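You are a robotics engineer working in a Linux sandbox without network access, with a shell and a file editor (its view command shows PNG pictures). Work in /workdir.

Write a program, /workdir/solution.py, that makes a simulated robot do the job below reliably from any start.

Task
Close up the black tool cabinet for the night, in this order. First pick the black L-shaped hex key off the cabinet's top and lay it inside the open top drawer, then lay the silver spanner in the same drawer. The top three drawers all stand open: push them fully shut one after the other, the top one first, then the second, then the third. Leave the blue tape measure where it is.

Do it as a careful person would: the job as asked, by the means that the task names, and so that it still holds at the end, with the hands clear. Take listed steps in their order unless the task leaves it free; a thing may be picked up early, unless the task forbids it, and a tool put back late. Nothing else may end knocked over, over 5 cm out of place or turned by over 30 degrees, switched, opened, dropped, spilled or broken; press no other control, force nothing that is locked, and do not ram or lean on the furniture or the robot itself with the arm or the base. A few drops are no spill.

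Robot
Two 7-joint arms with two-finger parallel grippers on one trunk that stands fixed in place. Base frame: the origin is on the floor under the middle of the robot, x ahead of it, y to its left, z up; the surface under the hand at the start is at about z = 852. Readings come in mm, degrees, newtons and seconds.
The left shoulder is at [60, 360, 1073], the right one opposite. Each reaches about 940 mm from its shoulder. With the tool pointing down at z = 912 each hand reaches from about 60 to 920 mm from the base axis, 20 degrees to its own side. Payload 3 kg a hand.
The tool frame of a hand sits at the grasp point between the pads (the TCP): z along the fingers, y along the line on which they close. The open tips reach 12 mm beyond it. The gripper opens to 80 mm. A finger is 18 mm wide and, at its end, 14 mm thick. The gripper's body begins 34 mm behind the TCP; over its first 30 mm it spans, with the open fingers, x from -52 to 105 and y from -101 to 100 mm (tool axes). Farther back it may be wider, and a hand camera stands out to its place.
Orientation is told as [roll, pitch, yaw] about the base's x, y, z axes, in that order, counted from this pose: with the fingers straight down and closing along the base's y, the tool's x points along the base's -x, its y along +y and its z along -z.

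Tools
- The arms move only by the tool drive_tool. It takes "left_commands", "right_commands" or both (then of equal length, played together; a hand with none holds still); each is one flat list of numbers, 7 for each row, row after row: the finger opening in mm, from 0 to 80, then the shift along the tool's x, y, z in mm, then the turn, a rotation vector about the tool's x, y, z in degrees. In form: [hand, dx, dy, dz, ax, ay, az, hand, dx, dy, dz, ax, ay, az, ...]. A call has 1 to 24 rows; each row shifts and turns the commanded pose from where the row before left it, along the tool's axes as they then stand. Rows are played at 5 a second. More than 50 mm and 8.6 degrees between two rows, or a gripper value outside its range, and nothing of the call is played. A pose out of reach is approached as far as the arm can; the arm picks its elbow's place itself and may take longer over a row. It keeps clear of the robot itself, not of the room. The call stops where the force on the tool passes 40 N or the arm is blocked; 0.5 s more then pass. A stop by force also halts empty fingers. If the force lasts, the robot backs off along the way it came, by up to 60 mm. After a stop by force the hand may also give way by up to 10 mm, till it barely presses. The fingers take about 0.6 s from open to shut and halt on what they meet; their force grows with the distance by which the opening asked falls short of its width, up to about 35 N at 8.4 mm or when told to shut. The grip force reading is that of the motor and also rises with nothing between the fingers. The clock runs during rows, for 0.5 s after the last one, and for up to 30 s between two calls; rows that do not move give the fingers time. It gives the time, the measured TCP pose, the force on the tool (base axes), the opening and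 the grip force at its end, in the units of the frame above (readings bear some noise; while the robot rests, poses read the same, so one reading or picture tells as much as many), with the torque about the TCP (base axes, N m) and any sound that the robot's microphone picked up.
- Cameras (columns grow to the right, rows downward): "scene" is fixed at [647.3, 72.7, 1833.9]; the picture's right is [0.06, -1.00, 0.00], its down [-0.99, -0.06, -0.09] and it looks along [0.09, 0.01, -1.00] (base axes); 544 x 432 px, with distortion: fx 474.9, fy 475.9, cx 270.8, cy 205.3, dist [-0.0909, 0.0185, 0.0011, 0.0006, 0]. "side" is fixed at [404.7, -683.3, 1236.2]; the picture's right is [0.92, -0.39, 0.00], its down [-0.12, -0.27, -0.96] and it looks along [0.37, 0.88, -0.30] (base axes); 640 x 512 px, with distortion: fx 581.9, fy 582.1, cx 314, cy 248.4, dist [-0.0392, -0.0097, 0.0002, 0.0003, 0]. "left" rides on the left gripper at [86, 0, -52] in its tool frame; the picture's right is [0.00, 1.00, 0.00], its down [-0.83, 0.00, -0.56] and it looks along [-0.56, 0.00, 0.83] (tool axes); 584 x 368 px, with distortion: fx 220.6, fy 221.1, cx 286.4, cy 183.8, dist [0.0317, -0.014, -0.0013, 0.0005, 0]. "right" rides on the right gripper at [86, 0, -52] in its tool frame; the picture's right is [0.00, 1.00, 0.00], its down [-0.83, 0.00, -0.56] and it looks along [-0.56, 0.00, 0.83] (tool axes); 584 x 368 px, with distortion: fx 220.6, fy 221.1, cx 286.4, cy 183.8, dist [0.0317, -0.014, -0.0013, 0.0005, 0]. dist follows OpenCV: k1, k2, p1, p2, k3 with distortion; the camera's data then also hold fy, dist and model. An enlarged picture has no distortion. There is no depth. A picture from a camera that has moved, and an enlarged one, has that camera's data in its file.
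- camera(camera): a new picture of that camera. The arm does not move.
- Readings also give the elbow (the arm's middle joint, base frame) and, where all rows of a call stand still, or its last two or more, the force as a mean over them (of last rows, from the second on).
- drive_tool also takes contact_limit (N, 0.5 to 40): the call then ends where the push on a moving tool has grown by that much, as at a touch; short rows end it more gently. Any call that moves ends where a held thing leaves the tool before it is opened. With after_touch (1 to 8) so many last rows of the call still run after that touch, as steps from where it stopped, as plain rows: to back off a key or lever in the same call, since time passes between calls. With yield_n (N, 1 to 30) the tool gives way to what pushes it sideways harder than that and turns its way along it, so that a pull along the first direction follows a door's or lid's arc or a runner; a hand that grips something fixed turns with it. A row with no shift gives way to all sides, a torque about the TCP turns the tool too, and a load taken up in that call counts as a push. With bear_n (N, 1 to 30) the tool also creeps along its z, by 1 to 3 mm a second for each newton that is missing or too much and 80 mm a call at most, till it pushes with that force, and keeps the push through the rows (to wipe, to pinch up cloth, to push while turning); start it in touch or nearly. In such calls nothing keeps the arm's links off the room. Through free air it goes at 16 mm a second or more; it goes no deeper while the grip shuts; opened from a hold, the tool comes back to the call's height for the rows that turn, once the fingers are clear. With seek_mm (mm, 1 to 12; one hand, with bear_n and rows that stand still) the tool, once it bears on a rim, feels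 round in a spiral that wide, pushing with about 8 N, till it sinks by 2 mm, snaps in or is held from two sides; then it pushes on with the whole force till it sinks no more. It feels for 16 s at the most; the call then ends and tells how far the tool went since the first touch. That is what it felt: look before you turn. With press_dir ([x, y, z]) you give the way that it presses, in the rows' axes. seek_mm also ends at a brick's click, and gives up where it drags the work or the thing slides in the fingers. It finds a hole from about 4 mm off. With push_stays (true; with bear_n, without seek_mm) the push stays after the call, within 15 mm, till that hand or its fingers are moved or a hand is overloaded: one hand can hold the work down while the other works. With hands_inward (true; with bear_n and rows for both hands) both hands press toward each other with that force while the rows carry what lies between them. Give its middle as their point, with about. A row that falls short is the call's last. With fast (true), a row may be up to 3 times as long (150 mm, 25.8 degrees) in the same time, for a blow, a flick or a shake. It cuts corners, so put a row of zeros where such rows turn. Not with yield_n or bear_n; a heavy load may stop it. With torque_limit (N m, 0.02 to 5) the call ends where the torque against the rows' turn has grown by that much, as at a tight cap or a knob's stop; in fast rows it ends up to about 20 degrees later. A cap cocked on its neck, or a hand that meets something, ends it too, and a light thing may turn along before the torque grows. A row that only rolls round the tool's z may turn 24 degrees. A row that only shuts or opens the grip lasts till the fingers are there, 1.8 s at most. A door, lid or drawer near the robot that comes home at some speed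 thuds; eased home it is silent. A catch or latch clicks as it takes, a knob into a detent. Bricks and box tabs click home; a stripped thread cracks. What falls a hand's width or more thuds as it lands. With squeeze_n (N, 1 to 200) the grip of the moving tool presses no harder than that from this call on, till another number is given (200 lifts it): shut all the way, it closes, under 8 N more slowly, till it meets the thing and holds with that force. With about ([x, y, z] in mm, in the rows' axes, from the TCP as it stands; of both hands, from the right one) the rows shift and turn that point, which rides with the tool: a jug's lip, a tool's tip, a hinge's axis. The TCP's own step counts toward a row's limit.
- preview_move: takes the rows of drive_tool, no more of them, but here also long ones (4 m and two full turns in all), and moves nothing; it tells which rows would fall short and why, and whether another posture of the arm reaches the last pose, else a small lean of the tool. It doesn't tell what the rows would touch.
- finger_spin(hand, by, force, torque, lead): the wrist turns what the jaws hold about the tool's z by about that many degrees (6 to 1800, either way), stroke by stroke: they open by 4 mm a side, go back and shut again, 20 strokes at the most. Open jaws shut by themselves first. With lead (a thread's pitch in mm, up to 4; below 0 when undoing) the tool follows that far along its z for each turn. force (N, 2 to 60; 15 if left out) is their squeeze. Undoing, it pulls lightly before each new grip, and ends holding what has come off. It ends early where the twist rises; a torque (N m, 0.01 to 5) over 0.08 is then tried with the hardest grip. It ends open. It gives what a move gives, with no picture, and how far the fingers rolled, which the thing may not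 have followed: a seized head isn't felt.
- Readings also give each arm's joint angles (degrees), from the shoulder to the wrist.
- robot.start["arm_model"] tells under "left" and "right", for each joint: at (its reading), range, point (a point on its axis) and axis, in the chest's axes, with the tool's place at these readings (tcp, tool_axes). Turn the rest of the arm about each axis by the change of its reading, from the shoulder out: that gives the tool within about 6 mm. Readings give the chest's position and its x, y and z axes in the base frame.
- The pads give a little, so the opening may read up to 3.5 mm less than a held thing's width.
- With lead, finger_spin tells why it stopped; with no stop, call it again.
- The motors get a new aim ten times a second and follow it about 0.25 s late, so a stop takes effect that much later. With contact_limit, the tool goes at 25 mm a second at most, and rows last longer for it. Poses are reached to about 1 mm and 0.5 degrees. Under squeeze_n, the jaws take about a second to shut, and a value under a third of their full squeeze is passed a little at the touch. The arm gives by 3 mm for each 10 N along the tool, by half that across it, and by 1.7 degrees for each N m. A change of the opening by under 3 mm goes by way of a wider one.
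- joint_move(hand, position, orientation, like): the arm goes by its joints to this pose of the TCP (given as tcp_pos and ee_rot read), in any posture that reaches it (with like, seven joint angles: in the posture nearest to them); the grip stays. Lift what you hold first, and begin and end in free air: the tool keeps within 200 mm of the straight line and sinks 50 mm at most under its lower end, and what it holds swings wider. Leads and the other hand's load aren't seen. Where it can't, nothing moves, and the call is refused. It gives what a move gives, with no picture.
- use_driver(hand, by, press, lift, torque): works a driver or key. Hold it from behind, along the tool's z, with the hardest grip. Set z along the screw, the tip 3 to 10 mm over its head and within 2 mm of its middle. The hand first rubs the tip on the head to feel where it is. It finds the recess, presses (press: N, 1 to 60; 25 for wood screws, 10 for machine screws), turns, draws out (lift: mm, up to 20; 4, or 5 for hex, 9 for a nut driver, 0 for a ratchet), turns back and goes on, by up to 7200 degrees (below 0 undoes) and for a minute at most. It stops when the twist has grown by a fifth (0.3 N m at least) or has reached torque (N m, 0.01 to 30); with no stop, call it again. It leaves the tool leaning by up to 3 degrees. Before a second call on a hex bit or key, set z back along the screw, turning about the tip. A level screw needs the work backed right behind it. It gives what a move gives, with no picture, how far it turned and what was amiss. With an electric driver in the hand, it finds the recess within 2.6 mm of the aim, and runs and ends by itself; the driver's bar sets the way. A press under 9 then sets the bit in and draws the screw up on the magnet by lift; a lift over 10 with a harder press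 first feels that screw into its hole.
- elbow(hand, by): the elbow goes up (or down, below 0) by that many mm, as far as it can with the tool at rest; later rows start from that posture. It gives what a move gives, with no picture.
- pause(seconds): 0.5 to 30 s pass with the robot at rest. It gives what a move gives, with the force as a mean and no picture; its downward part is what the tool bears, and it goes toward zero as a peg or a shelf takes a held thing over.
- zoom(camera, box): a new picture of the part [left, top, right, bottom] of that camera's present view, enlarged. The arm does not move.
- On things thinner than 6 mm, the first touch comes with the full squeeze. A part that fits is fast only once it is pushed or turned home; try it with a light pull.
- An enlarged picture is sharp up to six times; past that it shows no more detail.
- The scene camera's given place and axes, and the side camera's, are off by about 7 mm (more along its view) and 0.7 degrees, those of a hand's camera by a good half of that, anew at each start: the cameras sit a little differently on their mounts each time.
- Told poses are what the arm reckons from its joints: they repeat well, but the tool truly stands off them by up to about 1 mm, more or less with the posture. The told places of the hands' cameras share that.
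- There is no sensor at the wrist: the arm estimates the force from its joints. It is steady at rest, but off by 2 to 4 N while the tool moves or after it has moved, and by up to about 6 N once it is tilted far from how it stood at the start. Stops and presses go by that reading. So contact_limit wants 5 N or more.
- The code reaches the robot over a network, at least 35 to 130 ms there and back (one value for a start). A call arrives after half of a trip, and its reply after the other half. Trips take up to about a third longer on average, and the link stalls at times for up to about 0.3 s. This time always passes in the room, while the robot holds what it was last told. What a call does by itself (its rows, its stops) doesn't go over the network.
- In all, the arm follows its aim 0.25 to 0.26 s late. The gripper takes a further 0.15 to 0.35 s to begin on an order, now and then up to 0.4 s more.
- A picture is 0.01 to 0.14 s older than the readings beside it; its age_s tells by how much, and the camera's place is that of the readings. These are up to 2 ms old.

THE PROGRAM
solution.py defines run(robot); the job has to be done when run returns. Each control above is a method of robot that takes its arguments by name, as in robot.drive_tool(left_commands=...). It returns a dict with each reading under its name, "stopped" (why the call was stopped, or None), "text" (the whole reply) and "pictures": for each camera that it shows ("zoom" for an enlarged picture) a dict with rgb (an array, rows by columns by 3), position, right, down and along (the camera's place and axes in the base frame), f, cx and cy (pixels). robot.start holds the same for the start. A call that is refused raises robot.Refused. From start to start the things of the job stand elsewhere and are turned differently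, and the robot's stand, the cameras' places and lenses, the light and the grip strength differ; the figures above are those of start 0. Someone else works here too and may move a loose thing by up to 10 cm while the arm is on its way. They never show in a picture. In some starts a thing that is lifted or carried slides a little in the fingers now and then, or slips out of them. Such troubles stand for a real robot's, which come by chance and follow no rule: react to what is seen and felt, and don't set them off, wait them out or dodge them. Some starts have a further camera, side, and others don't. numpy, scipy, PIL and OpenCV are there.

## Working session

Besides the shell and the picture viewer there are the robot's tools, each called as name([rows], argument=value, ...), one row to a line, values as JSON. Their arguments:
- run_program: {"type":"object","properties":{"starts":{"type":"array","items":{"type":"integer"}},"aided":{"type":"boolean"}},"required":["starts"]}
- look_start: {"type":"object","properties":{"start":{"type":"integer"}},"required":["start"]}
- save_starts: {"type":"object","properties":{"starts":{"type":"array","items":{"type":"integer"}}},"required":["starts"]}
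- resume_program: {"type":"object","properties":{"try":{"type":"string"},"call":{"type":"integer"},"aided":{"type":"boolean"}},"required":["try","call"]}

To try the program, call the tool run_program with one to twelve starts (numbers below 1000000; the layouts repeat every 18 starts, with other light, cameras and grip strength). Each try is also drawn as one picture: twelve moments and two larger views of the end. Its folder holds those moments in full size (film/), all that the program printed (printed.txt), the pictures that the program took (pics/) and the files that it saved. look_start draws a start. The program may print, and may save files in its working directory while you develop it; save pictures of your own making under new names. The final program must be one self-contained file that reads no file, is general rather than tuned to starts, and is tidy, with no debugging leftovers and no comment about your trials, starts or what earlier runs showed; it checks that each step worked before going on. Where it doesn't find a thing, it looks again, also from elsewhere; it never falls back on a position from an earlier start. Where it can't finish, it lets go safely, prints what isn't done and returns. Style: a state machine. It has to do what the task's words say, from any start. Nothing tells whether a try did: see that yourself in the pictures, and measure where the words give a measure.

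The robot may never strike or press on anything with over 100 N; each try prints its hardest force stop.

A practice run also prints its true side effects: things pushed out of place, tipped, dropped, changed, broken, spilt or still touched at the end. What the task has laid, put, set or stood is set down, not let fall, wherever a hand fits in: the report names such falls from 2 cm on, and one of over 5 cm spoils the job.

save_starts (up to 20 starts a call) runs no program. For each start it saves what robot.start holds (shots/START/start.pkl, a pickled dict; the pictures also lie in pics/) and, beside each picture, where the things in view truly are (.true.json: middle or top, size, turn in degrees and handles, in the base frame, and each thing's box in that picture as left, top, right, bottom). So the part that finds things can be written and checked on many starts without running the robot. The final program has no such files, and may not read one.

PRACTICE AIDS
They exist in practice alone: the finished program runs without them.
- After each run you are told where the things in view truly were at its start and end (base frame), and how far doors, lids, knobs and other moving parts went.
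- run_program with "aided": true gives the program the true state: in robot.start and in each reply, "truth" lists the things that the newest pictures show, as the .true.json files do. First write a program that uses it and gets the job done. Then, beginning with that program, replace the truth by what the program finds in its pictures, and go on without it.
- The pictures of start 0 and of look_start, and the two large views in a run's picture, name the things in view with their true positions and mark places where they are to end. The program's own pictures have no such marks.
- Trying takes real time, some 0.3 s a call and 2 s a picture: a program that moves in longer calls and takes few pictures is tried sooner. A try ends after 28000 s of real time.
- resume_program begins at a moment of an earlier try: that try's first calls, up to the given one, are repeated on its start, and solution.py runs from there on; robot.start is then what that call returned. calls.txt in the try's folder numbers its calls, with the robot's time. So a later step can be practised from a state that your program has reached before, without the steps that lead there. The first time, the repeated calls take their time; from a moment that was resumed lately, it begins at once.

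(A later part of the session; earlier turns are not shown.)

```bash
cd /workdir/dev; cat src/20_plan.py
```

```text
# ---------------------------------------------------------------- planning

BODY_ROOM, FINGER_ROOM, LOAD_ROOM, ARM_ROOM = 5.0, 2.0, 6.0, 20.0
HOVER_UP, HOVER_BACK = 24.0, 75.0
RELEASE, PUSH_RUN_UP = 22.0, 30.0


@dataclass
class Touch:
    """How a hand takes hold of a thing, and its way on from there."""
    hand: str
    pose: np.ndarray
    thing: Thing
    cost: float
    width: float = 0.0                    # of the bar between the fingers; 0 for a press from above
    opening: float = 0.0
    swivel: float = 0.0
    way: list = None

    @property
    def above(self):
        return shifted(self.pose, z=HOVER_UP)

    @property
    def hover(self):
        return backed(self.above, HOVER_BACK)

    @property
    def approach(self):
        return [self.hover, backed(self.above, HOVER_BACK / 2), self.above, self.pose]

    @property
    def stations(self):
        return [self.hover, self.pose, self.way[-1]]

    @property
    def load(self):
        return in_hand(self.thing.spheres(), self.pose)

    def resembles(self, other):
        change = np.abs(self.pose - other.pose)
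        return self.hand == other.hand and np.linalg.norm(change[:3]) < 25.0 and change[3:].max() < 13.0


@dataclass
class Push:
    """A straight push on a drawer's handle, while the hand may lean further over."""
    hand: str
    drawer: int
    b: float
    yaw: float
    pitches: tuple                        # at the start and at the end
    length: float
    cost: float = 0.0
    swivel: float = 0.0

    def pose(self, out):
        """The pose with the fingertips on the handle's lip when the drawer is out so far."""
        pitch = np.interp(out, (15.0, self.length), self.pitches[::-1])
        pose = np.array([-HANDLE - out, self.b, HANDLE_Z - LIP / 2 - self.drawer * DRAWER_STEP, self.yaw, pitch])
        tips = np.array([(-9.0, y, 12.0) for y in (-14.0, 14.0)]) @ tool_axes(pose).T
        return shifted(pose, -tips[:, 0].max(), 0.0, -tips[0, 2])

    @property
    def stations(self):
        return [self.pose(share * self.length) for share in (1.0, 0.5, 0.0)]


class Planner:
    """Finds poses and ways that the arms reach and that keep clear of the cabinet and the things."""

    def __init__(self, cabinet, arms, others):
        self.cabinet, self.arms = cabinet, arms
        self.loose = [solid for thing in others for solid in thing.solids()]
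        self.solids = np.array(cabinet.solids() + self.loose)

    def standing_on(self, z):
        """The solids that rise above a surface."""
        return self.solids[self.solids[:, 2] + self.solids[:, 5] > z + 1.0]

    def room(self, hand, pose, opening, load=None):
        """The clearance of a hand in free air, with what it holds."""
        spheres = [self.arms[hand].spheres(pose), carried(finger_spheres(opening), pose)]
        if load is not None:
            spheres.append(carried(load, pose))
        return clearance(np.vstack(spheres), self.solids)

    def passable(self, hand, poses, opening, load=None, room=LOAD_ROOM):
        way = between(poses, 20.0, 8.0)
        return (all(self.arms[hand].allows(pose) for pose in way)
                and all(self.room(hand, pose, opening, load) >= room for pose in way))

    def elbow(self, hand, poses):
        """The swivel that takes the arm best through the poses, and its cost; None if none does."""
        arm, best = self.arms[hand], None
        for swivel in (0.0, -15.0, 15.0, -30.0, 30.0):
            joints, cost = None, 0.0
            for pose in poses:
                joints = arm.posture(pose, swivel, joints)
                room = -np.inf if joints is None else clearance(arm.links(joints), self.solids)
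                if room < ARM_ROOM:
                    break
                slack = np.abs(arm.limits - joints[:, None]).min()
                cost = max(cost, 0.1 * abs(swivel) + 0.25 * max(0.0, 80.0 - room) + 0.5 * max(0.0, 20.0 - slack)
                           + 0.1 * max(0.0, abs(joints[4]) - 50.0))
            else:
                if best is None or cost < best[1]:
                    best = swivel, cost
            if best and best[1] <= 0.1 * (abs(swivel) + 15.0):
                break
        return best

    def route(self, hand, start, end, opening):
        """Waypoints for an empty hand: straight if that is clear, else upright over everything."""
        arm = self.arms[hand]

        def raised(pose):
            return shifted(pose, z=max(0.0, TRAVEL_Z - pose[2]))

        def overhead(pose):
            high = raised(pose) * (1.0, 1.0, 1.0, 1.0, 0.0)
            while arm.stretch(high) > STRETCH[1] - 40.0:
                high = shifted(high, *(10.0 * unit(arm.shoulder[:2] - high[:2])))
            return high

        room = min(30.0, self.room(hand, start, opening) - 1.0, self.room(hand, end, opening) - 1.0)
        for middle in ([], [np.array([*end[:2], *start[2:]])], [np.array([*start[:2], *end[2:]])],
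                       [overhead(start)], [overhead(end)], [raised(start)], [raised(end)],
                       [overhead(start), overhead(end)], [overhead(start), raised(end)], [raised(start), overhead(end)],
                       [raised(start), raised(end)]):
            if self.passable(hand, [start, *middle, end], opening, room=room):
                return [*middle, end]
        return [raised(start), overhead(start), overhead(end), raised(end), end]

    def ranked(self, touches, steps, like, most):
        """The best few touches that pass all the steps; each step may add to their cost."""
        good = []
        for touch in sorted(touches, key=lambda each: each.cost):
            bound = good[0].cost + 6.0 if good else np.inf
            if touch.cost > bound or len(good) == most:
                break
            if (like is None or touch.resembles(like)) and all(step(touch) and touch.cost < bound for step in steps):
                good = sorted(good + [touch], key=lambda each: each.cost)
        return good

    def fit_body(self, touch):
        arm = self.arms[touch.hand]
        if not all(arm.allows(pose) for pose in touch.approach):
            return False
        room = clearance(np.vstack([arm.spheres(pose) for pose in touch.approach]), self.solids)
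        touch.cost += 1.5 * max(0.0, 14.0 - room)
        return room >= BODY_ROOM

    def fit_elbow(self, touch):
        found = self.elbow(touch.hand, touch.stations)
        if found:
            touch.swivel, touch.cost = found[0], touch.cost + found[1]
        return bool(found)

    # ------------------------------------------------------------ lifting a thing into the drawer

    def picks(self, thing, like=None, most=10):
        """Pinches by which a thing can be lifted and laid in the drawer, best first."""
        touches = []
        for (x, y, direction, width), arm, flip, pitch in itertools.product(
                thing.shape.holds, self.arms.values(), (0.0, 180.0), np.arange(-20.0, 31.0, 5.0)):
            spot = thing.spot((x, y))
            offset = np.linalg.norm(spot - thing.middle)
            pose = arm.unwound(np.array([*spot, thing.z + tip_drop(pitch), thing.yaw + direction + flip, pitch]))
            if offset < 45.0 and arm.allows(pose):
                cost = (0.5 * abs(pitch) + 0.25 * offset + 0.002 * offset ** 2
                        + 0.25 * max(0.0, arm.stretch(pose) - 680.0) + 0.03 * abs(arm.twist(pose)))
                touches.append(Touch(arm.hand, pose, thing, cost, width))
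        return self.ranked(touches, (self.fit_body, self.fit_fingers, self.fit_carry, self.fit_elbow), like, most)

    def fit_fingers(self, touch):
        """Give a pinch the opening that leaves its fingers the most room."""
        around, best = self.standing_on(touch.thing.z), -np.inf
        near = np.r_[around, touch.thing.solids()]
        for opening in touch.width + np.array([4, 6, 8, 11, 15, 20, 26, 34]):
            fingers = [carried(finger_spheres(opening), pose) for pose in touch.approach[2:]]
            if clearance(fingers[-1], around) < 0.5:
                break
            room = min(12.0, clearance(np.vstack(fingers), near))
            if room > best:
                best, touch.opening = room, opening
        touch.cost += 0.25 * (12.0 - best) ** 2
        return best >= FINGER_ROOM and self.passable(touch.hand, touch.approach[:3], touch.opening, room=3.0)

    def fit_carry(self, touch):
        found = self.carry_way(touch.hand, touch.pose, touch.load, touch.width)
        if found:
            touch.way, touch.cost = found[0], touch.cost + found[1]
        return bool(found)

    def carry_way(self, hand, start, load, width):
        """The lowest clear way from a pose to a berth, and its cost; None if there is none."""
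        for cost, berth in itertools.islice(self.berths(hand, start, load, width), 8):
            for lift in (32.0, 55.0, 85.0):
                height = TOP_Z + tip_drop(start[4]) + lift
                up, over = shifted(start, z=height - start[2]), shifted(berth, z=height - berth[2])
                for way in ([up, over], [up, np.array([*over[:3], *up[3:]]), over]):
                    if self.passable(hand, way, width, load):
                        return [*way, berth], cost + 0.1 * (lift - 32.0)
        return None

    def berths(self, hand, start, load, width):
        """Poses that lay the load on the drawer's floor, best first, each with its cost."""
        arm, pitch = self.arms[hand], start[4]
        gap, found = self.cabinet.out[0] - PANEL, []
        low = np.r_[finger_spheres(width + RELEASE), load]
        for yaw in np.arange(0.0, 360.0, 6.0):
            pose = np.array([0.0, 0.0, FLOOR_Z + tip_drop(pitch), yaw, pitch])
            a, _, z, radius = carried(np.r_[BODY, low], pose).T
            inner = (a + radius)[z - radius < RIM_Z + 5.0].max()
            outer = (a - radius)[z - radius < PANEL_Z + 5.0].min()
            spare = (gap - inner + outer) / 2
            if spare < LOAD_ROOM:
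                continue
            for b in np.arange(-200.0, 201.0, 40.0):
                berth = arm.unwound(shifted(pose, -inner - spare, b))
                if arm.allows(berth):
                    found.append((2.0 * max(0.0, 18.0 - spare) + 0.04 * abs(berth[3] - start[3]) + 0.015 * abs(b - start[1])
                                  + 0.01 * abs(b) + 0.1 * max(0.0, abs(arm.stretch(berth) - 550.0) - 110.0), spare, berth))
        around, laid = self.standing_on(FLOOR_Z), [solid for solid in self.loose if solid[2] < TOP_Z]
        for cost, spare, berth in sorted(found, key=lambda each: each[0])[:150]:
            needed = max(LOAD_ROOM, min(spare, 14.0) - 2.0)
            if (clearance(carried(low, berth), laid) > 30.0 and clearance(carried(low, berth), around) >= needed
                    and clearance(arm.spheres(berth), self.solids) >= needed):
                yield cost, berth

    # ------------------------------------------------------------ sliding a thing to where it can be lifted

    def slides(self, thing, like=None):
        """Presses with shut fingertips on a thing's back, which draw it to a better place, best first."""
        touches = []
        tips = [(0.0, x) for x in (-6.0, 0.0, 6.0)] + [(pitch, -9.0 * np.sign(pitch)) for pitch in (-20.0, 20.0, 30.0, 40.0, 48.0)]
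        for (x, y, direction, _), arm, yaw, (pitch, tip) in itertools.product(
                thing.shape.holds, self.arms.values(), np.arange(0.0, 360.0, 15.0), tips):
            spot = thing.spot((x, y))
            pose = np.array([*spot, thing.z + thing.shape.height, thing.yaw + direction + yaw, pitch])
            pose = arm.unwound(shifted(pose, *(-tool_axes(pose) @ (tip, 0.0, 12.0))))
            if arm.allows(pose):
                lengthwise = abs(np.sin(np.radians(yaw))) ** 4 if tip else 0.0
                cost = (0.3 * abs(pitch) + 0.3 * np.linalg.norm(spot - thing.middle) + 15.0 * lengthwise
                        + 0.4 * max(0.0, arm.stretch(pose) - 680.0) + 0.03 * abs(arm.twist(pose)))
                touches.append(Touch(arm.hand, pose, thing, cost))
        havens = self.havens(thing)
        return self.ranked(touches, (self.fit_body, lambda touch: self.fit_slide(touch, havens), self.fit_elbow), like, 6)

    def havens(self, thing):
        """Some places on the top from which the thing could be lifted, as (cost, thing lying there)."""
        x, y, direction, _ = min(thing.shape.holds, key=lambda hold: np.hypot(*np.subtract(hold[:2], thing.shape.balance)))
        around, tall, found = self.standing_on(TOP_Z), [solid for solid in self.loose if solid[2] > RIM_Z], []
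        for a, b, angle in itertools.product(np.arange(50.0, 260.0, 20.0), np.arange(-280.0, 281.0, 35.0), (0.0, -25.0, 25.0)):
            there = thing.moved(thing.middle, (a, b) - thing.middle, angle)
            spot = there.spot((x, y))
            lean = next((pitch for pitch in (0.0, 5.0, 10.0, 15.0, 20.0, 25.0) for arm in self.arms.values() for flip in (0.0, 180.0)
                         if arm.stretch(np.array([*spot, TOP_Z + 13.0, there.yaw + direction + flip, pitch])) < 690.0), None)
            if lean is None or clearance(there.spheres(), around) < 20.0:
                continue
            swept = [thing.moved(thing.middle, share * (there.middle - thing.middle), share * angle).spheres()
                     for share in np.linspace(0.1, 1.0, 10)]
            tight = min(12.0, clearance(np.vstack(swept), around))
            if tight > min(5.0, clearance(thing.spheres(), around)):
                ball = [*spot, TOP_Z + 5.0, 0.0]
                found.append((0.6 * lean + 0.6 * max(0.0, 55.0 - clearance(ball, around)) + 0.15 * max(0.0, 130.0 - clearance(ball, tall))
                              + 0.03 * np.linalg.norm(there.middle - thing.middle) + 0.15 * abs(angle) + (12.0 - tight), there))
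        return list(itertools.islice((haven for haven in sorted(found, key=lambda each: each[0])[:20] if self.picks(haven[1], most=1)), 6))

    def fit_slide(self, touch, havens):
        arm, fingers, around = self.arms[touch.hand], finger_spheres(0.0), self.standing_on(TOP_Z)
        if clearance(np.vstack([carried(fingers, pose) for pose in touch.approach]), around) < 3.0:
            return False
        for cost, there in havens:
            angle = there.yaw - touch.thing.yaw
            end = np.array([*(there.middle + turn(touch.pose[:2] - touch.thing.middle, angle)), *(touch.pose[2:] + (0.0, angle, 0.0))])
            way = between([touch.pose, end, shifted(end, z=HOVER_UP), backed(shifted(end, z=HOVER_UP), HOVER_BACK)], 15.0, 6.0)
            if (all(arm.allows(pose) for pose in way)
                    and all(clearance(carried(fingers, pose), around) > 3.0 and clearance(arm.spheres(pose), self.solids) > BODY_ROOM
                            for pose in way)):
                touch.way, touch.cost = [end], touch.cost + cost
                return True
        return False

    # ------------------------------------------------------------ pushing a drawer

    def pushes(self, index, hand_at_work):
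        """Ways to push a drawer shut with the fingertips on its handle, best first."""
        out, found = self.cabinet.out[index], []
        shut = Cabinet(self.cabinet.at, self.cabinet.yaw, [0.0 if i == index else each for i, each in enumerate(self.cabinet.out)])
        solids = np.array(shut.solids() + self.loose)
        for arm, b, yaw, first, last in itertools.product(self.arms.values(), np.arange(-200.0, 201.0, 50.0), (0.0, -12.0, 12.0),
                                                          (-25.0, -35.0, -45.0), (-35.0, -45.0, -55.0)):
            push = Push(arm.hand, index, b, yaw, (first, last), out + PUSH_RUN_UP)
            start, end = push.pose(push.length), push.pose(0.0)
            if first < last or not (arm.allows(start) and arm.allows(end)):
                continue
            room = min(clearance(arm.spheres(end), solids), clearance(arm.spheres(push.pose(out)), self.solids))
            bend = min(arm.plain_posture(pose)[5] for pose in (start, end))
            if room > BODY_ROOM + 3.0:
                push.cost = (0.03 * abs(b) + 0.3 * abs(yaw) + 0.15 * (first - last) + 0.06 * abs(arm.twist(start))
                             + 0.8 * max(0.0, 20.0 - room) + 0.3 * max(0.0, 10.0 - bend) + 6.0 * (arm.hand != hand_at_work)
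                             + 0.1 * max(0.0, 430.0 - arm.stretch(start), arm.stretch(end) - 660.0))
                found.append(push)
        return self.ranked(found, (self.fit_elbow,), None, 4)
```

```bash
cd /workdir/dev; cat src/30_view.py src/32_survey.py
```

```text
# ---------------------------------------------------------------- pictures

FINGER_HULL = np.array([(x, y, z) for x in (-11.0, 11.0) for y, z in ((-1, 13), (15, 13), (-1, -7), (33, -24), (40, -40), (8, -40))])
FINGER_EDGES = np.array([[(9.0, 8.9, 7.6), (9.0, 9.0, -4.3)], [(6.1, 7.7, -5.2), (-7.5, 8.0, -5.0)],
                         [(9.0, 13.7, -4.2), (9.0, 13.6, 7.7)], [(10.0, 24.5, -21.1), (10.0, 15.5, -7.8)],
                         [(-10.0, 8.9, -6.1), (-10.0, 13.8, -15.7)]])


def cut(start, end, length=40.0):
    """A straight edge in short pieces, each with its two ends."""
    stops = np.linspace(start, end, max(1, int(np.linalg.norm(np.subtract(end, start)[:3]) / length)) + 1)
    return np.stack([stops[:-1], stops[1:]], axis=1)


class View:
    """One picture with its camera's data. The mount is that camera's error: a shift and a turn in its own axes."""

    def __init__(self, camera, picture, mount):
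        self.camera, self.mount = camera, mount
        self.rgb = np.asarray(picture["rgb"], np.float32)
        self.grey = self.rgb.mean(axis=2)
        self.free = np.pad(np.ones(np.subtract(self.grey.shape, 4), np.float32), 2)
        self.position = np.array(picture["position"], float)
        self.axes = np.array([picture[name] for name in ("right", "down", "along")], float)
        self.focal = np.array([picture["f"], picture.get("fy", picture["f"])])
        self.centre = np.array([picture["cx"], picture["cy"]])
        self.lens = np.zeros(5) if picture.get("dist") is None else np.array(picture["dist"], float)
        self.fingers = np.empty((0, 2, 3))

    def project(self, points, mount=None):
        """The pixels of points in the base frame; far off the picture for those that the lens can't see."""
        mount = self.mount if mount is None else mount
        local = ((points - self.position) @ self.axes.T - mount[:3]) @ Rotation.from_rotvec(mount[3:], degrees=True).as_matrix()
        x, y = (local[..., i] / np.maximum(local[..., 2], 1e-3) for i in (0, 1))
        k1, k2, p1, p2, _ = self.lens
        r2 = np.minimum(x * x + y * y, 3.0)
        x, y = np.clip(x, -9.0, 9.0), np.clip(y, -9.0, 9.0)
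        radial = 1.0 + k1 * r2 + k2 * r2 * r2 + 2.0 * (p1 * y + p2 * x) * (r2 < 3.0)
        return self.centre + self.focal * np.stack([x * radial + p2 * r2, y * radial + p1 * r2], axis=-1)

    def outline(self, points, margin):
        """A mask of the hull of some points, widened by a few pixels."""
        mask = np.zeros_like(self.free)
        points = points[(points - self.position) @ self.axes[2] > 10.0]
        if len(points):
            hull = cv2.convexHull(np.round(self.project(points)).astype(np.int32))
            cv2.fillConvexPoly(mask, hull, 1.0)
            cv2.polylines(mask, [hull], True, 1.0, 2 * margin + 1)
        return mask

    def show_fingers(self, position, axes, gap):
        """Note where the camera's own fingers are: they hide things, and when wide open their edges are landmarks."""
        for side in (-1.0, 1.0):
            self.free *= 1.0 - self.outline(position + ((FINGER_HULL + (0.0, gap / 2, 0.0)) * (1.0, side, 1.0)) @ axes.T, 3)
        if gap > 70.0:
            edges = np.concatenate([cut(*edge, 4.0) for edge in FINGER_EDGES + (0.0, gap / 2, 0.0)])
            self.fingers = position + np.r_[edges[:, ::-1], edges * (1.0, -1.0, 1.0)] @ axes.T

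    def hide(self, spheres):
        """Mask out parts of the robot."""
        depths = (spheres[:, :3] - self.position) @ self.axes[2]
        for pixel, depth, radius in zip(self.project(spheres[:, :3]), depths, spheres[:, 3]):
            if depth > radius:
                slant = np.hypot(1.0, np.linalg.norm((pixel - self.centre) / self.focal))
                cv2.circle(self.free, np.round(pixel).astype(int).tolist(), int(self.focal[0] * min(slant, 2.0) * (radius + 12.0) / depth), 0.0, -1)


def sample(image, pixels):
    pixels = np.asarray(pixels, np.float32)
    return cv2.remap(image, pixels.reshape(len(pixels), -1, 2), None, cv2.INTER_LINEAR).reshape(pixels.shape[:-1] + image.shape[2:])


class Chart:
    """A square of a level plane, cut into cells; its rows are counted along the first axis."""

    def __init__(self, middle, reach, cell):
        self.middle, self.cell, self.half = np.asarray(middle, float), cell, int(reach / cell)
        steps = np.arange(-self.half, self.half + 1) * cell
        self.places = self.middle + np.stack(np.meshgrid(steps, steps, indexing="ij"), axis=-1)

    def points(self, z):
        return np.dstack([self.places, np.full(self.places.shape[:2], z)])

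    def slopes(self, layer, known, blur, most):
        """A layer's gradient per mm, cut off at a given size, and zero where the layer isn't known."""
        known = (known > 0.99).astype(np.float32)
        smooth = cv2.GaussianBlur(layer * known, (0, 0), blur) / (cv2.GaussianBlur(known, (0, 0), blur) + 1e-6)
        slopes = np.dstack(np.gradient(smooth, self.cell)) * cv2.erode(known, np.ones((3, 3)))[..., None]
        return (slopes * most / np.maximum(np.linalg.norm(slopes, axis=2, keepdims=True), most)).astype(np.float32)

    def turned(self, layer, yaw):
        """The layer with its rows counted along another direction."""
        return cv2.warpAffine(layer, cv2.getRotationMatrix2D((self.half, self.half), -yaw, 1.0), layer.shape[:2])

    def turned_slopes(self, slopes, yaw):
        along, across = cv2.split(self.turned(slopes, yaw))
        c, s = float(np.cos(np.radians(yaw))), float(np.sin(np.radians(yaw)))
        return c * along + s * across, c * across - s * along

    def mean(self, layer, x0, x1, y0, y1):
        """For each cell, the layer's mean over a rectangle placed from that cell."""
        size = [2 * round(abs(high - low) / self.cell / 2) + 1 for low, high in ((y0, y1), (x0, x1))]
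        return self.offset(cv2.blur(layer, size, borderType=cv2.BORDER_CONSTANT), (x0 + x1) / 2, (y0 + y1) / 2)

    def offset(self, layer, x, y):
        """For each cell, the layer's value so far from it."""
        return cv2.warpAffine(layer, np.array([[1.0, 0.0, -y / self.cell], [0.0, 1.0, -x / self.cell]]), layer.shape)

    def peak(self, layer, yaw):
        """The highest value of a turned layer, and its place."""
        index = np.unravel_index(layer.argmax(), layer.shape)
        return float(layer[index]), self.middle + turn((np.array(index) - self.half) * self.cell, yaw)


def search_cabinet(view):
    """The cabinet's rough place in a picture from above: a dark top with a drawer before it. Gives (score, cabinet)."""
    chart, light = Chart((600.0, 0.0), 1150.0, 6.0), np.log(cv2.GaussianBlur(view.grey, (0, 0), 1.0) + 8.0)
    top, low = (view.project(chart.points(z)) for z in (RIM_Z, HANDLE_Z - 5.0))
    top_slopes, low_slopes = (chart.slopes(sample(light, pixels), sample(view.free, pixels), 0.9, 0.025) / 0.025 for pixels in (top, low))
    darkest = np.percentile(light[view.free > 0.5], 20)
    dark = ((1.0 - np.clip((sample(light, top) - darkest - 0.25) / 0.12, 0.0, 4.0)) * sample(view.free, top)).astype(np.float32)
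    best = (-np.inf, None)
    for yaw in np.arange(-90.0, 91.0, 1.5):
        (along, across), (low_along, low_across) = (chart.turned_slopes(slopes, yaw) for slopes in (top_slopes, low_slopes))
        handle = chart.mean(-low_along, 0.0, 0.0, -HALF_HANDLE, HALF_HANDLE)
        score = (chart.mean(along, DEPTH, DEPTH, -HALF_WIDTH, HALF_WIDTH)
                 + 0.5 * chart.mean(along, RIM, RIM, -HALF_DRAWER, HALF_DRAWER)
                 + cv2.dilate(handle, np.ones((75, 1)), anchor=(0, 74))
                 + 2.0 * chart.mean(chart.turned(dark, yaw), 10.0, DEPTH - 10.0, 10.0 - HALF_WIDTH, HALF_WIDTH - 10.0))
        for side in (-1, 1):
            score += side * (0.8 * chart.mean(across, 0.0, DEPTH, side * HALF_WIDTH, side * HALF_WIDTH)
                             + 0.3 * chart.mean(low_across, -100.0, 0.0, side * HALF_DRAWER, side * HALF_DRAWER))
            score -= 0.2 * chart.mean(along, 0.0, 0.0, side * (HALF_WIDTH - 25.0), side * HALF_WIDTH)
        value, at = chart.peak(score, yaw)
        if value > best[0]:
            best = value, Cabinet(at, yaw)
    return best


def measure_opening(view, cabinet, index):
    """How far a drawer is out at most, from where its dark inside ends at the bright handle; None if that is out of sight."""
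    eye, z = cabinet.from_base(view.position), HANDLE_Z + 4.0 - index * DRAWER_STEP
    over_a, over_z = (-HANDLE, HANDLE_Z) if index else (0.0, RIM_Z)
    covered = max(0.0, (eye[0] - over_a) * (eye[2] - z) / (eye[2] - over_z) - eye[0])
    outs = np.arange(covered + 12.0, 460.0)
    pixels = view.project(cabinet.to_base(np.stack(np.broadcast_arrays(-outs[:, None], np.arange(-280.0, 281.0, 5.0), z), axis=-1)))
    seen = sample(view.free, pixels) > 0.99
    light = np.ma.median(np.ma.array(sample(view.grey, pixels) + 8.0, mask=~seen), axis=1).filled(np.nan)
    light[seen.sum(axis=1) < 15] = np.nan
    if light[0] > 2.4 * np.percentile(view.grey + 8.0, 10):
        return outs[0]
    for i in range(len(outs) - 32):
        if np.isnan(light[i:i + 9]).any():
            break
        if light[i + 8] > 1.7 * light[i]:
            return outs[i + np.nanargmax(light[i + 2:i + 31] - light[i:i + 29])] + 1.0 + HANDLE_ROOT
    return None


class Survey:
    """Fits the cabinet's place, its top drawer's opening and the cameras' mounts to the edges in the pictures."""

    SPREAD = np.array([80.0, 80.0, 6.0, 80.0, 4.0, 4.0, 9.0, 0.45, 0.45, 0.45] + [2.5, 2.5, 5.0, 0.25, 0.25, 0.25] * 2)
    MOUNTS = {"scene": slice(4, 10), "left": slice(10, 16), "right": slice(16, 22)}
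    BLEED = 0.27                          # pixels by which a bright side spreads into a dark one

    def __init__(self):
        self.state, self.guess, self.doubt, self.marks = np.zeros(22), np.zeros(22), self.SPREAD, []

    def mount(self, camera):
        return self.state[self.MOUNTS[camera]]

    def begin(self, cabinet):
        self.guess[:4] = *cabinet.at, cabinet.yaw, cabinet.out[0]
        self.state[:], self.marks = self.guess, []

    def cabinet(self):
        return Cabinet(self.state[:2].copy(), self.state[2], [self.state[3], 0.0, 0.0])

    def edges(self, view, with_drawer):
        """The cabinet's edges in sight, in pieces that have their brighter side to the right.

        A point's fourth number tells whether it moves with the drawer, and its fifth whether the edge
        is plain enough to be measured; the others only help to tell the plain ones from their neighbours.
        """
        eye, out, lines = self.cabinet().from_base(view.position), self.state[3], []
        middle = np.array([DEPTH / 2, 0.0, 0.0, 0.0, 0.0])
        for facing in (0.0, 90.0, 180.0, 270.0):
            reach, half = (HALF_WIDTH, DEPTH / 2) if facing % 180.0 else (DEPTH / 2, HALF_WIDTH)
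            inside = reach - RIM - turn(eye - middle[:3], -facing)[0]
            band = view.focal[0] * (RIM_Z - TOP_Z) * inside / (inside ** 2 + (eye[2] - TOP_Z) ** 2)
            ridges = [(reach - RIM - 0.7, TOP_Z, -1.0, 1.0), (reach - RIM, RIM_Z - 1.0, 1.0, 0.0)] if band > 2.5 else []
            if inside > 0.0 and facing != 180.0:
                ridges.append((reach - 0.5, RIM_Z - 1.5, 1.0, float(not ridges and view.camera == "scene")))
            lines += [middle + turn([(x, end * way * (half - 20.0), z, 0.0, plain) for end in (-1, 1)], facing)
                      for x, z, way, plain in ridges]
        inner = -10.0 - max(eye[0], 0.0) * (RIM_Z - WALL_Z) / (eye[2] - RIM_Z)
        if with_drawer and inner > 70.0 - out:
            lines += [[(a, side * HALF_DRAWER, WALL_Z, 0.0, 1.0) for a in (inner, 30.0 - out)[::side]]
                      for side in (-1, 1) if side * eye[1] < HALF_DRAWER - 15.0]
        if with_drawer and inner > 10.0 - out:
            ridges = [(HANDLE_ROOT, PANEL_Z, 1.0), (PANEL - 3.0, PANEL_Z, 0.0)] if eye[0] > PANEL - out else [(HANDLE_ROOT, HANDLE_Z, 1.0)]
            lines += [[(a, b, z, 1.0, plain) for b in (290.0, -290.0)] for a, z, plain in ridges]
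        return np.concatenate([cut(*line) for line in lines])

    @staticmethod
    def placed(points, state):
        """Points in the base frame; those of the fingers, which have three numbers, are so already."""
        if points.shape[-1] == 3:
            return points
        return turn(points[..., :3] - points[..., 3:4] * (state[3], 0.0, 0.0), state[2]) + (*state[:2], 0.0)

    def across(self, view, points, normals):
        """Where points lie in the picture, measured along their normals, and how that changes with the state."""
        def at(state):
            return (view.project(self.placed(points, state), state[self.MOUNTS[view.camera]]) * normals).sum(axis=1)

        here, rates = at(self.state), np.zeros((len(points), len(self.state)))
        for i in np.r_[0:4, self.MOUNTS[view.camera]]:
            rates[:, i] = (at(self.state + 0.01 * np.eye(len(self.state))[i]) - here) / 0.01
        return here, rates

    def match(self, view, pieces, ranges):
        """Mark edges in a picture, near where the best of all changes of the state within the ranges puts them."""
        on_cabinet, ends, rows = pieces.shape[-1] > 3, self.placed(pieces, self.state), np.arange(len(pieces))
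        pixels = view.project(ends[:, :1] + np.linspace(0.05, 0.95, 10)[:, None] * np.diff(ends, axis=1))
        runs = pixels[:, -1] - pixels[:, 0]
        normals, offsets = unit(np.c_[-runs[:, 1], runs[:, 0]] + 1e-9), np.arange(-80, 81) / 2
        grid = pixels[:, :, None] + offsets[:, None] * normals[:, None, None]
        profile = cv2.GaussianBlur(sample(view.grey, grid).mean(axis=1), (7, 1), 1.2) + 8.0
        free = cv2.erode(sample(view.free if on_cabinet else np.ones_like(view.free), grid).min(axis=1), np.ones((1, 9))) > 0.99
        slope = np.gradient(profile, axis=1) * free * (np.linalg.norm(runs, axis=1) > 3.0)[:, None]
        support = cv2.GaussianBlur(np.clip(slope / np.sqrt(profile), -0.2, 1.2).astype(np.float32), (13, 1), 2.0)
        here, rates = self.across(view, pieces.mean(axis=1), normals)
        changes = np.stack(np.meshgrid(*(np.linspace(-reach, reach, count) for reach, count in ranges.values())), axis=-1)
        tried = np.clip(np.round(2.0 * changes.reshape(-1, len(ranges)) @ rates[:, list(ranges)].T).astype(np.int16) + 80, 6, 154)
        window = tried[support[rows, tried].sum(axis=1).argmax()][:, None] + np.arange(-5, 6)
        peak = window[rows, slope[rows[:, None], window].argmax(axis=1)]
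        before, top, after = (slope[rows, peak + step] for step in (-1, 0, 1))
        found = (top > 0.035 * profile[rows, peak]) & (top > before) & (top >= after) & (np.minimum(before, after) > 0.0)
        if on_cabinet:
            found &= pieces[:, 0, 4] > 0.5
        target = here + self.BLEED + offsets[peak] + 0.25 * (before - after) / np.minimum(before - 2.0 * top + after, -1e-6)
        spread = np.hypot(0.6, 2.0 * np.linalg.norm(rates[:, :2], axis=1))
        if found.any():
            self.marks.append((view, *(each[found] for each in (pieces.mean(axis=1), normals, target, spread))))

    def solve(self):
        """Fit the state to all marks, heeding stray ones less and less."""
        if not self.marks:
            return
        here, rates, target, spread = (np.concatenate(part) for part in zip(*((*self.across(*mark[:3]), *mark[3:]) for mark in self.marks)))
        weights = spread ** -2.0
        for tolerance in (6.0, 3.0, 1.5, 1.0, 0.7, 0.7, 0.7):
            system = rates.T @ (weights[:, None] * rates) + np.diag(self.SPREAD ** -2.0)
            change = np.linalg.solve(system, rates.T @ (weights * (target - here)) + (self.guess - self.state) / self.SPREAD ** 2)
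            weights = spread ** -2.0 / (1.0 + ((target - here - rates @ change) / (tolerance * spread)) ** 2) ** 2
        self.state += change
        self.doubt = np.sqrt(np.diag(np.linalg.inv(system)))

    def add(self, view, leeway, with_drawer=False):
        """Take in a picture in which the cabinet may be off by the leeway."""
        first, kept = self.MOUNTS[view.camera].start, len(self.marks)
        for share in (1.0, 0.2):
            del self.marks[kept:]
            if len(view.fingers):
                self.match(view, view.fingers, {i: (3.5 * share * max(self.doubt[i], 0.4), 21) for i in range(first, first + 3)})
                if share == 1.0:
                    self.solve()
            count = 2 * int(np.clip(leeway * share / 3.0, 3.0, 11.0)) + 1
            ranges = {0: (leeway * share, count), 1: (leeway * share, count), 2: (0.06 * leeway * share, 7)}
            if with_drawer:
                ranges[3] = (0.3 * leeway * share, 5)
            if view.camera == "scene":
                ranges[first + 2] = (20.0 * share, 7)
            self.match(view, self.edges(view, with_drawer), ranges)
            self.solve()
```

```bash
cd /workdir/dev; cat src/40_rig.py; cat common.py tsee.py
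```

```text
# ---------------------------------------------------------------- moving

class Rig:
    """The robot's calls, with poses in the cabinet's frame."""

    def __init__(self, robot):
        self.robot = robot
        self.now = dict(robot.start)
        self.cabinet, self.arms = None, {}
        self.opening = {hand: 80.0 for hand in HANDS}

    def refer_to(self, cabinet):
        self.cabinet = cabinet
        self.arms = {hand: Arm(hand, self.robot.start, cabinet) for hand in HANDS}

    def call(self, name, **arguments):
        reply = getattr(self.robot, name)(**arguments)
        self.now.update(reply)
        return reply

    def rest(self, seconds=0.5):
        self.call("pause", seconds=seconds)

    def frame(self, hand):
        """The measured TCP and tool axes in the base frame."""
        turned = Rotation.from_euler("xyz", self.now[f"{hand}_ee_rot"], degrees=True)
        return np.array(self.now[f"{hand}_tcp_pos"], float), turned.as_matrix() @ TOOL_DOWN

    def pose(self, hand):
        position, axes = self.frame(hand)
        yaw, pitch = np.degrees([np.arctan2(-axes[0, 1], axes[1, 1]), np.arctan2(axes[2, 0], -axes[2, 2])])
        pose = np.array([*self.cabinet.from_base(position), yaw - self.cabinet.yaw, pitch])
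        return self.arms[hand].unwound(pose, self.joints(hand)[6])

    def joints(self, hand):
        return np.array(self.now[f"{hand}_joint angles"], float)

    def gap(self, hand):
        return self.now[f"{hand}_finger_gap"]

    def force(self, hand):
        return turn(self.now[f"{hand}_wrist_force"], -self.cabinet.yaw)

    def rows(self, hand, poses):
        position, axes = self.frame(hand)
        rows = []
        for pose in poses:
            to_position, to_axes = self.cabinet.to_base(pose[:3]), turn(tool_axes(pose).T, self.cabinet.yaw).T
            rows.append([self.opening[hand], *((to_position - position) @ axes),
                         *Rotation.from_matrix(axes.T @ to_axes).as_rotvec(degrees=True)])
            position, axes = to_position, to_axes
        return np.array(rows)

    def reaches(self, hand, waypoints):
        """Whether the robot itself expects to get along this way."""
        for step in (120.0, 250.0, 2000.0):
            rows = self.rows(hand, between([self.pose(hand), *waypoints], step, step / 4))
            if len(rows) <= 24:
                break
        try:
            reply = self.robot.preview_move(**{f"{hand}_commands": rows.ravel().tolist()})
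        except self.robot.Refused:
            return True
        return "fall short" not in reply["text"]

    def follow(self, hand, poses, **options):
        """Drive through the poses, one a row; tells why it stopped early, else None."""
        rows = self.rows(hand, poses)
        for part in np.array_split(rows, -(-len(rows) // 24)):
            stopped = self.call("drive_tool", **{f"{hand}_commands": part.ravel().tolist()}, **options)["stopped"]
            if stopped:
                return stopped
        return None

    def move(self, hand, waypoints, step=35.0, turn_step=7.0, **options):
        return self.follow(hand, between([self.pose(hand), *waypoints], step, turn_step), **options)

    def swing(self, hand, pose, swivel):
        """Go to a nearby pose by the joints, which settles where the elbow is."""
        joints = self.arms[hand].posture(pose, swivel)
        if joints is not None:
            axes = turn(tool_axes(pose).T, self.cabinet.yaw).T
            try:
                return self.call("joint_move", hand=hand, position=self.cabinet.to_base(pose[:3]).tolist(), like=joints.tolist(),
                                 orientation=Rotation.from_matrix(axes @ TOOL_DOWN).as_euler("xyz", degrees=True).tolist())["stopped"]
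            except self.robot.Refused:
                pass
        return self.move(hand, [pose])

    def miss(self, hand, pose):
        """How far the hand is from a pose, a degree counted as 2 mm."""
        error = self.pose(hand) - pose
        return float(np.linalg.norm([*error[:3], 2.0 * wrap(error[3]), 2.0 * error[4]]))

    def trim(self, hand, pose, within=1.8):
        """Let the arm come to rest and take out what it lacks of a pose; False if it is far off."""
        for _ in range(2):
            self.rest()
            if not within < self.miss(hand, pose) < 25.0:
                break
            self.move(hand, [pose], step=4.0, turn_step=2.0)
        return self.miss(hand, pose) < 4.0

    def grip(self, hand, opening):
        self.opening[hand] = float(np.clip(opening, 0.0, 80.0))
        self.call("drive_tool", **{f"{hand}_commands": [self.opening[hand], 0, 0, 0, 0, 0, 0] * 3})


import json,glob,pickle,sys,numpy as np,cv2
def load(s):
    d=pickle.load(open(f'/workdir/shots/{s}/start.pkl','rb'))
    T={}
    for f in glob.glob(f'/workdir/shots/{s}/pics/*.true.json'):
        for t in json.load(open(f))['things']: T[t['name']]=t
    return d,T
def cabpose(T):
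    t=T['top tool cabinet drawer']; yaw=np.radians(T['top tool cabinet drawer inside']['yaw']+90)
    a=np.array([np.cos(yaw),np.sin(yaw)])
    o=(np.array(t['handles'][0][:2])+a*t['now']+np.array(t['centre'][:2])+a*(t['now']-163)+np.array(T['top tool cabinet drawer inside']['top'][:2])+a*(t['now']-253))/3
    return np.array([o[0],o[1],yaw])
def c2w(pose,P):
    P=np.asarray(P,float); c,s=np.cos(pose[2]),np.sin(pose[2])
    return np.stack([pose[0]+c*P[...,0]-s*P[...,1],pose[1]+s*P[...,0]+c*P[...,1],P[...,2]],-1)
def w2c(pose,P):
    P=np.asarray(P,float); c,s=np.cos(pose[2]),np.sin(pose[2]); x=P[...,0]-pose[0]; y=P[...,1]-pose[1]
    return np.stack([c*x+s*y,-s*x+c*y,P[...,2]],-1)
def proj(p,P):
    R=np.array([p['right'],p['down'],p['along']]); Q=(np.asarray(P,float)-p['position'])@R.T
    z=np.maximum(Q[...,2],1e-3); x=Q[...,0]/z; y=Q[...,1]/z
    k=p.get('dist'); k=np.zeros(5) if k is None else k
    r2=np.minimum(x*x+y*y,3); g=1+k[0]*r2+k[1]*r2*r2
    xd=x*g+2*k[2]*x*y+k[3]*(r2+2*x*x); yd=y*g+k[2]*(r2+2*y*y)+2*k[3]*x*y
    return np.stack([p['f']*xd+p['cx'],p.get('fy',p['f'])*yd+p['cy']],-1)
def gam(im,g=0.6): return (255*(im/255.)**g).astype(np.uint8)
from tplan import *
def mkview(pic,cam,now,start,survey):
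    v=View(cam,pic,survey.mount(cam))
    rig=Rig(type('R',(),dict(start=start))); rig.now=now; rig.refer_to(Cabinet(np.zeros(2),0.))
    for h in HANDS:
        if h!=cam: v.hide(np.r_[rig.arms[h].links(rig.joints(h)),carried(np.r_[BODY,finger_spheres(rig.gap(h))],rig.pose(h))])
        else: v.show_fingers(*rig.frame(h),rig.gap(h))
    return v
def cerr(c,cab): return np.r_[cab.from_base([*c.at,0])[:2],c.yaw-cab.yaw,c.out[0]-220].round(1)
if __name__=='__main__':
    M=pickle.load(open('mounts2.pkl','rb'))
    for s in range(int(sys.argv[1]),58,2):
        d,T=load(s); cab,th=truth_world(T); t0=time.time(); S=Survey(); v=mkview(d['pictures']['scene'],'scene',d,d,S); sc,c=search_cabinet(v)
        o=measure_opening(v,c,0); c.out[0]=o or 220.; S.begin(c); S.add(v,20.,True); e0=cerr(S.cabinet(),cab)
        for h in HANDS: S.add(mkview(d['pictures'][h],h,d,d,S),35.,True)
        print(s,f'{sc:.1f}',o and round(o),e0,cerr(S.cabinet(),cab),S.doubt[:4].round(1),[len(m[1]) for m in S.marks],[np.abs(S.mount(h)-M[s,h][0])[:3].max().round(1).item() for h in HANDS],f'{time.time()-t0:.1f}s')
```

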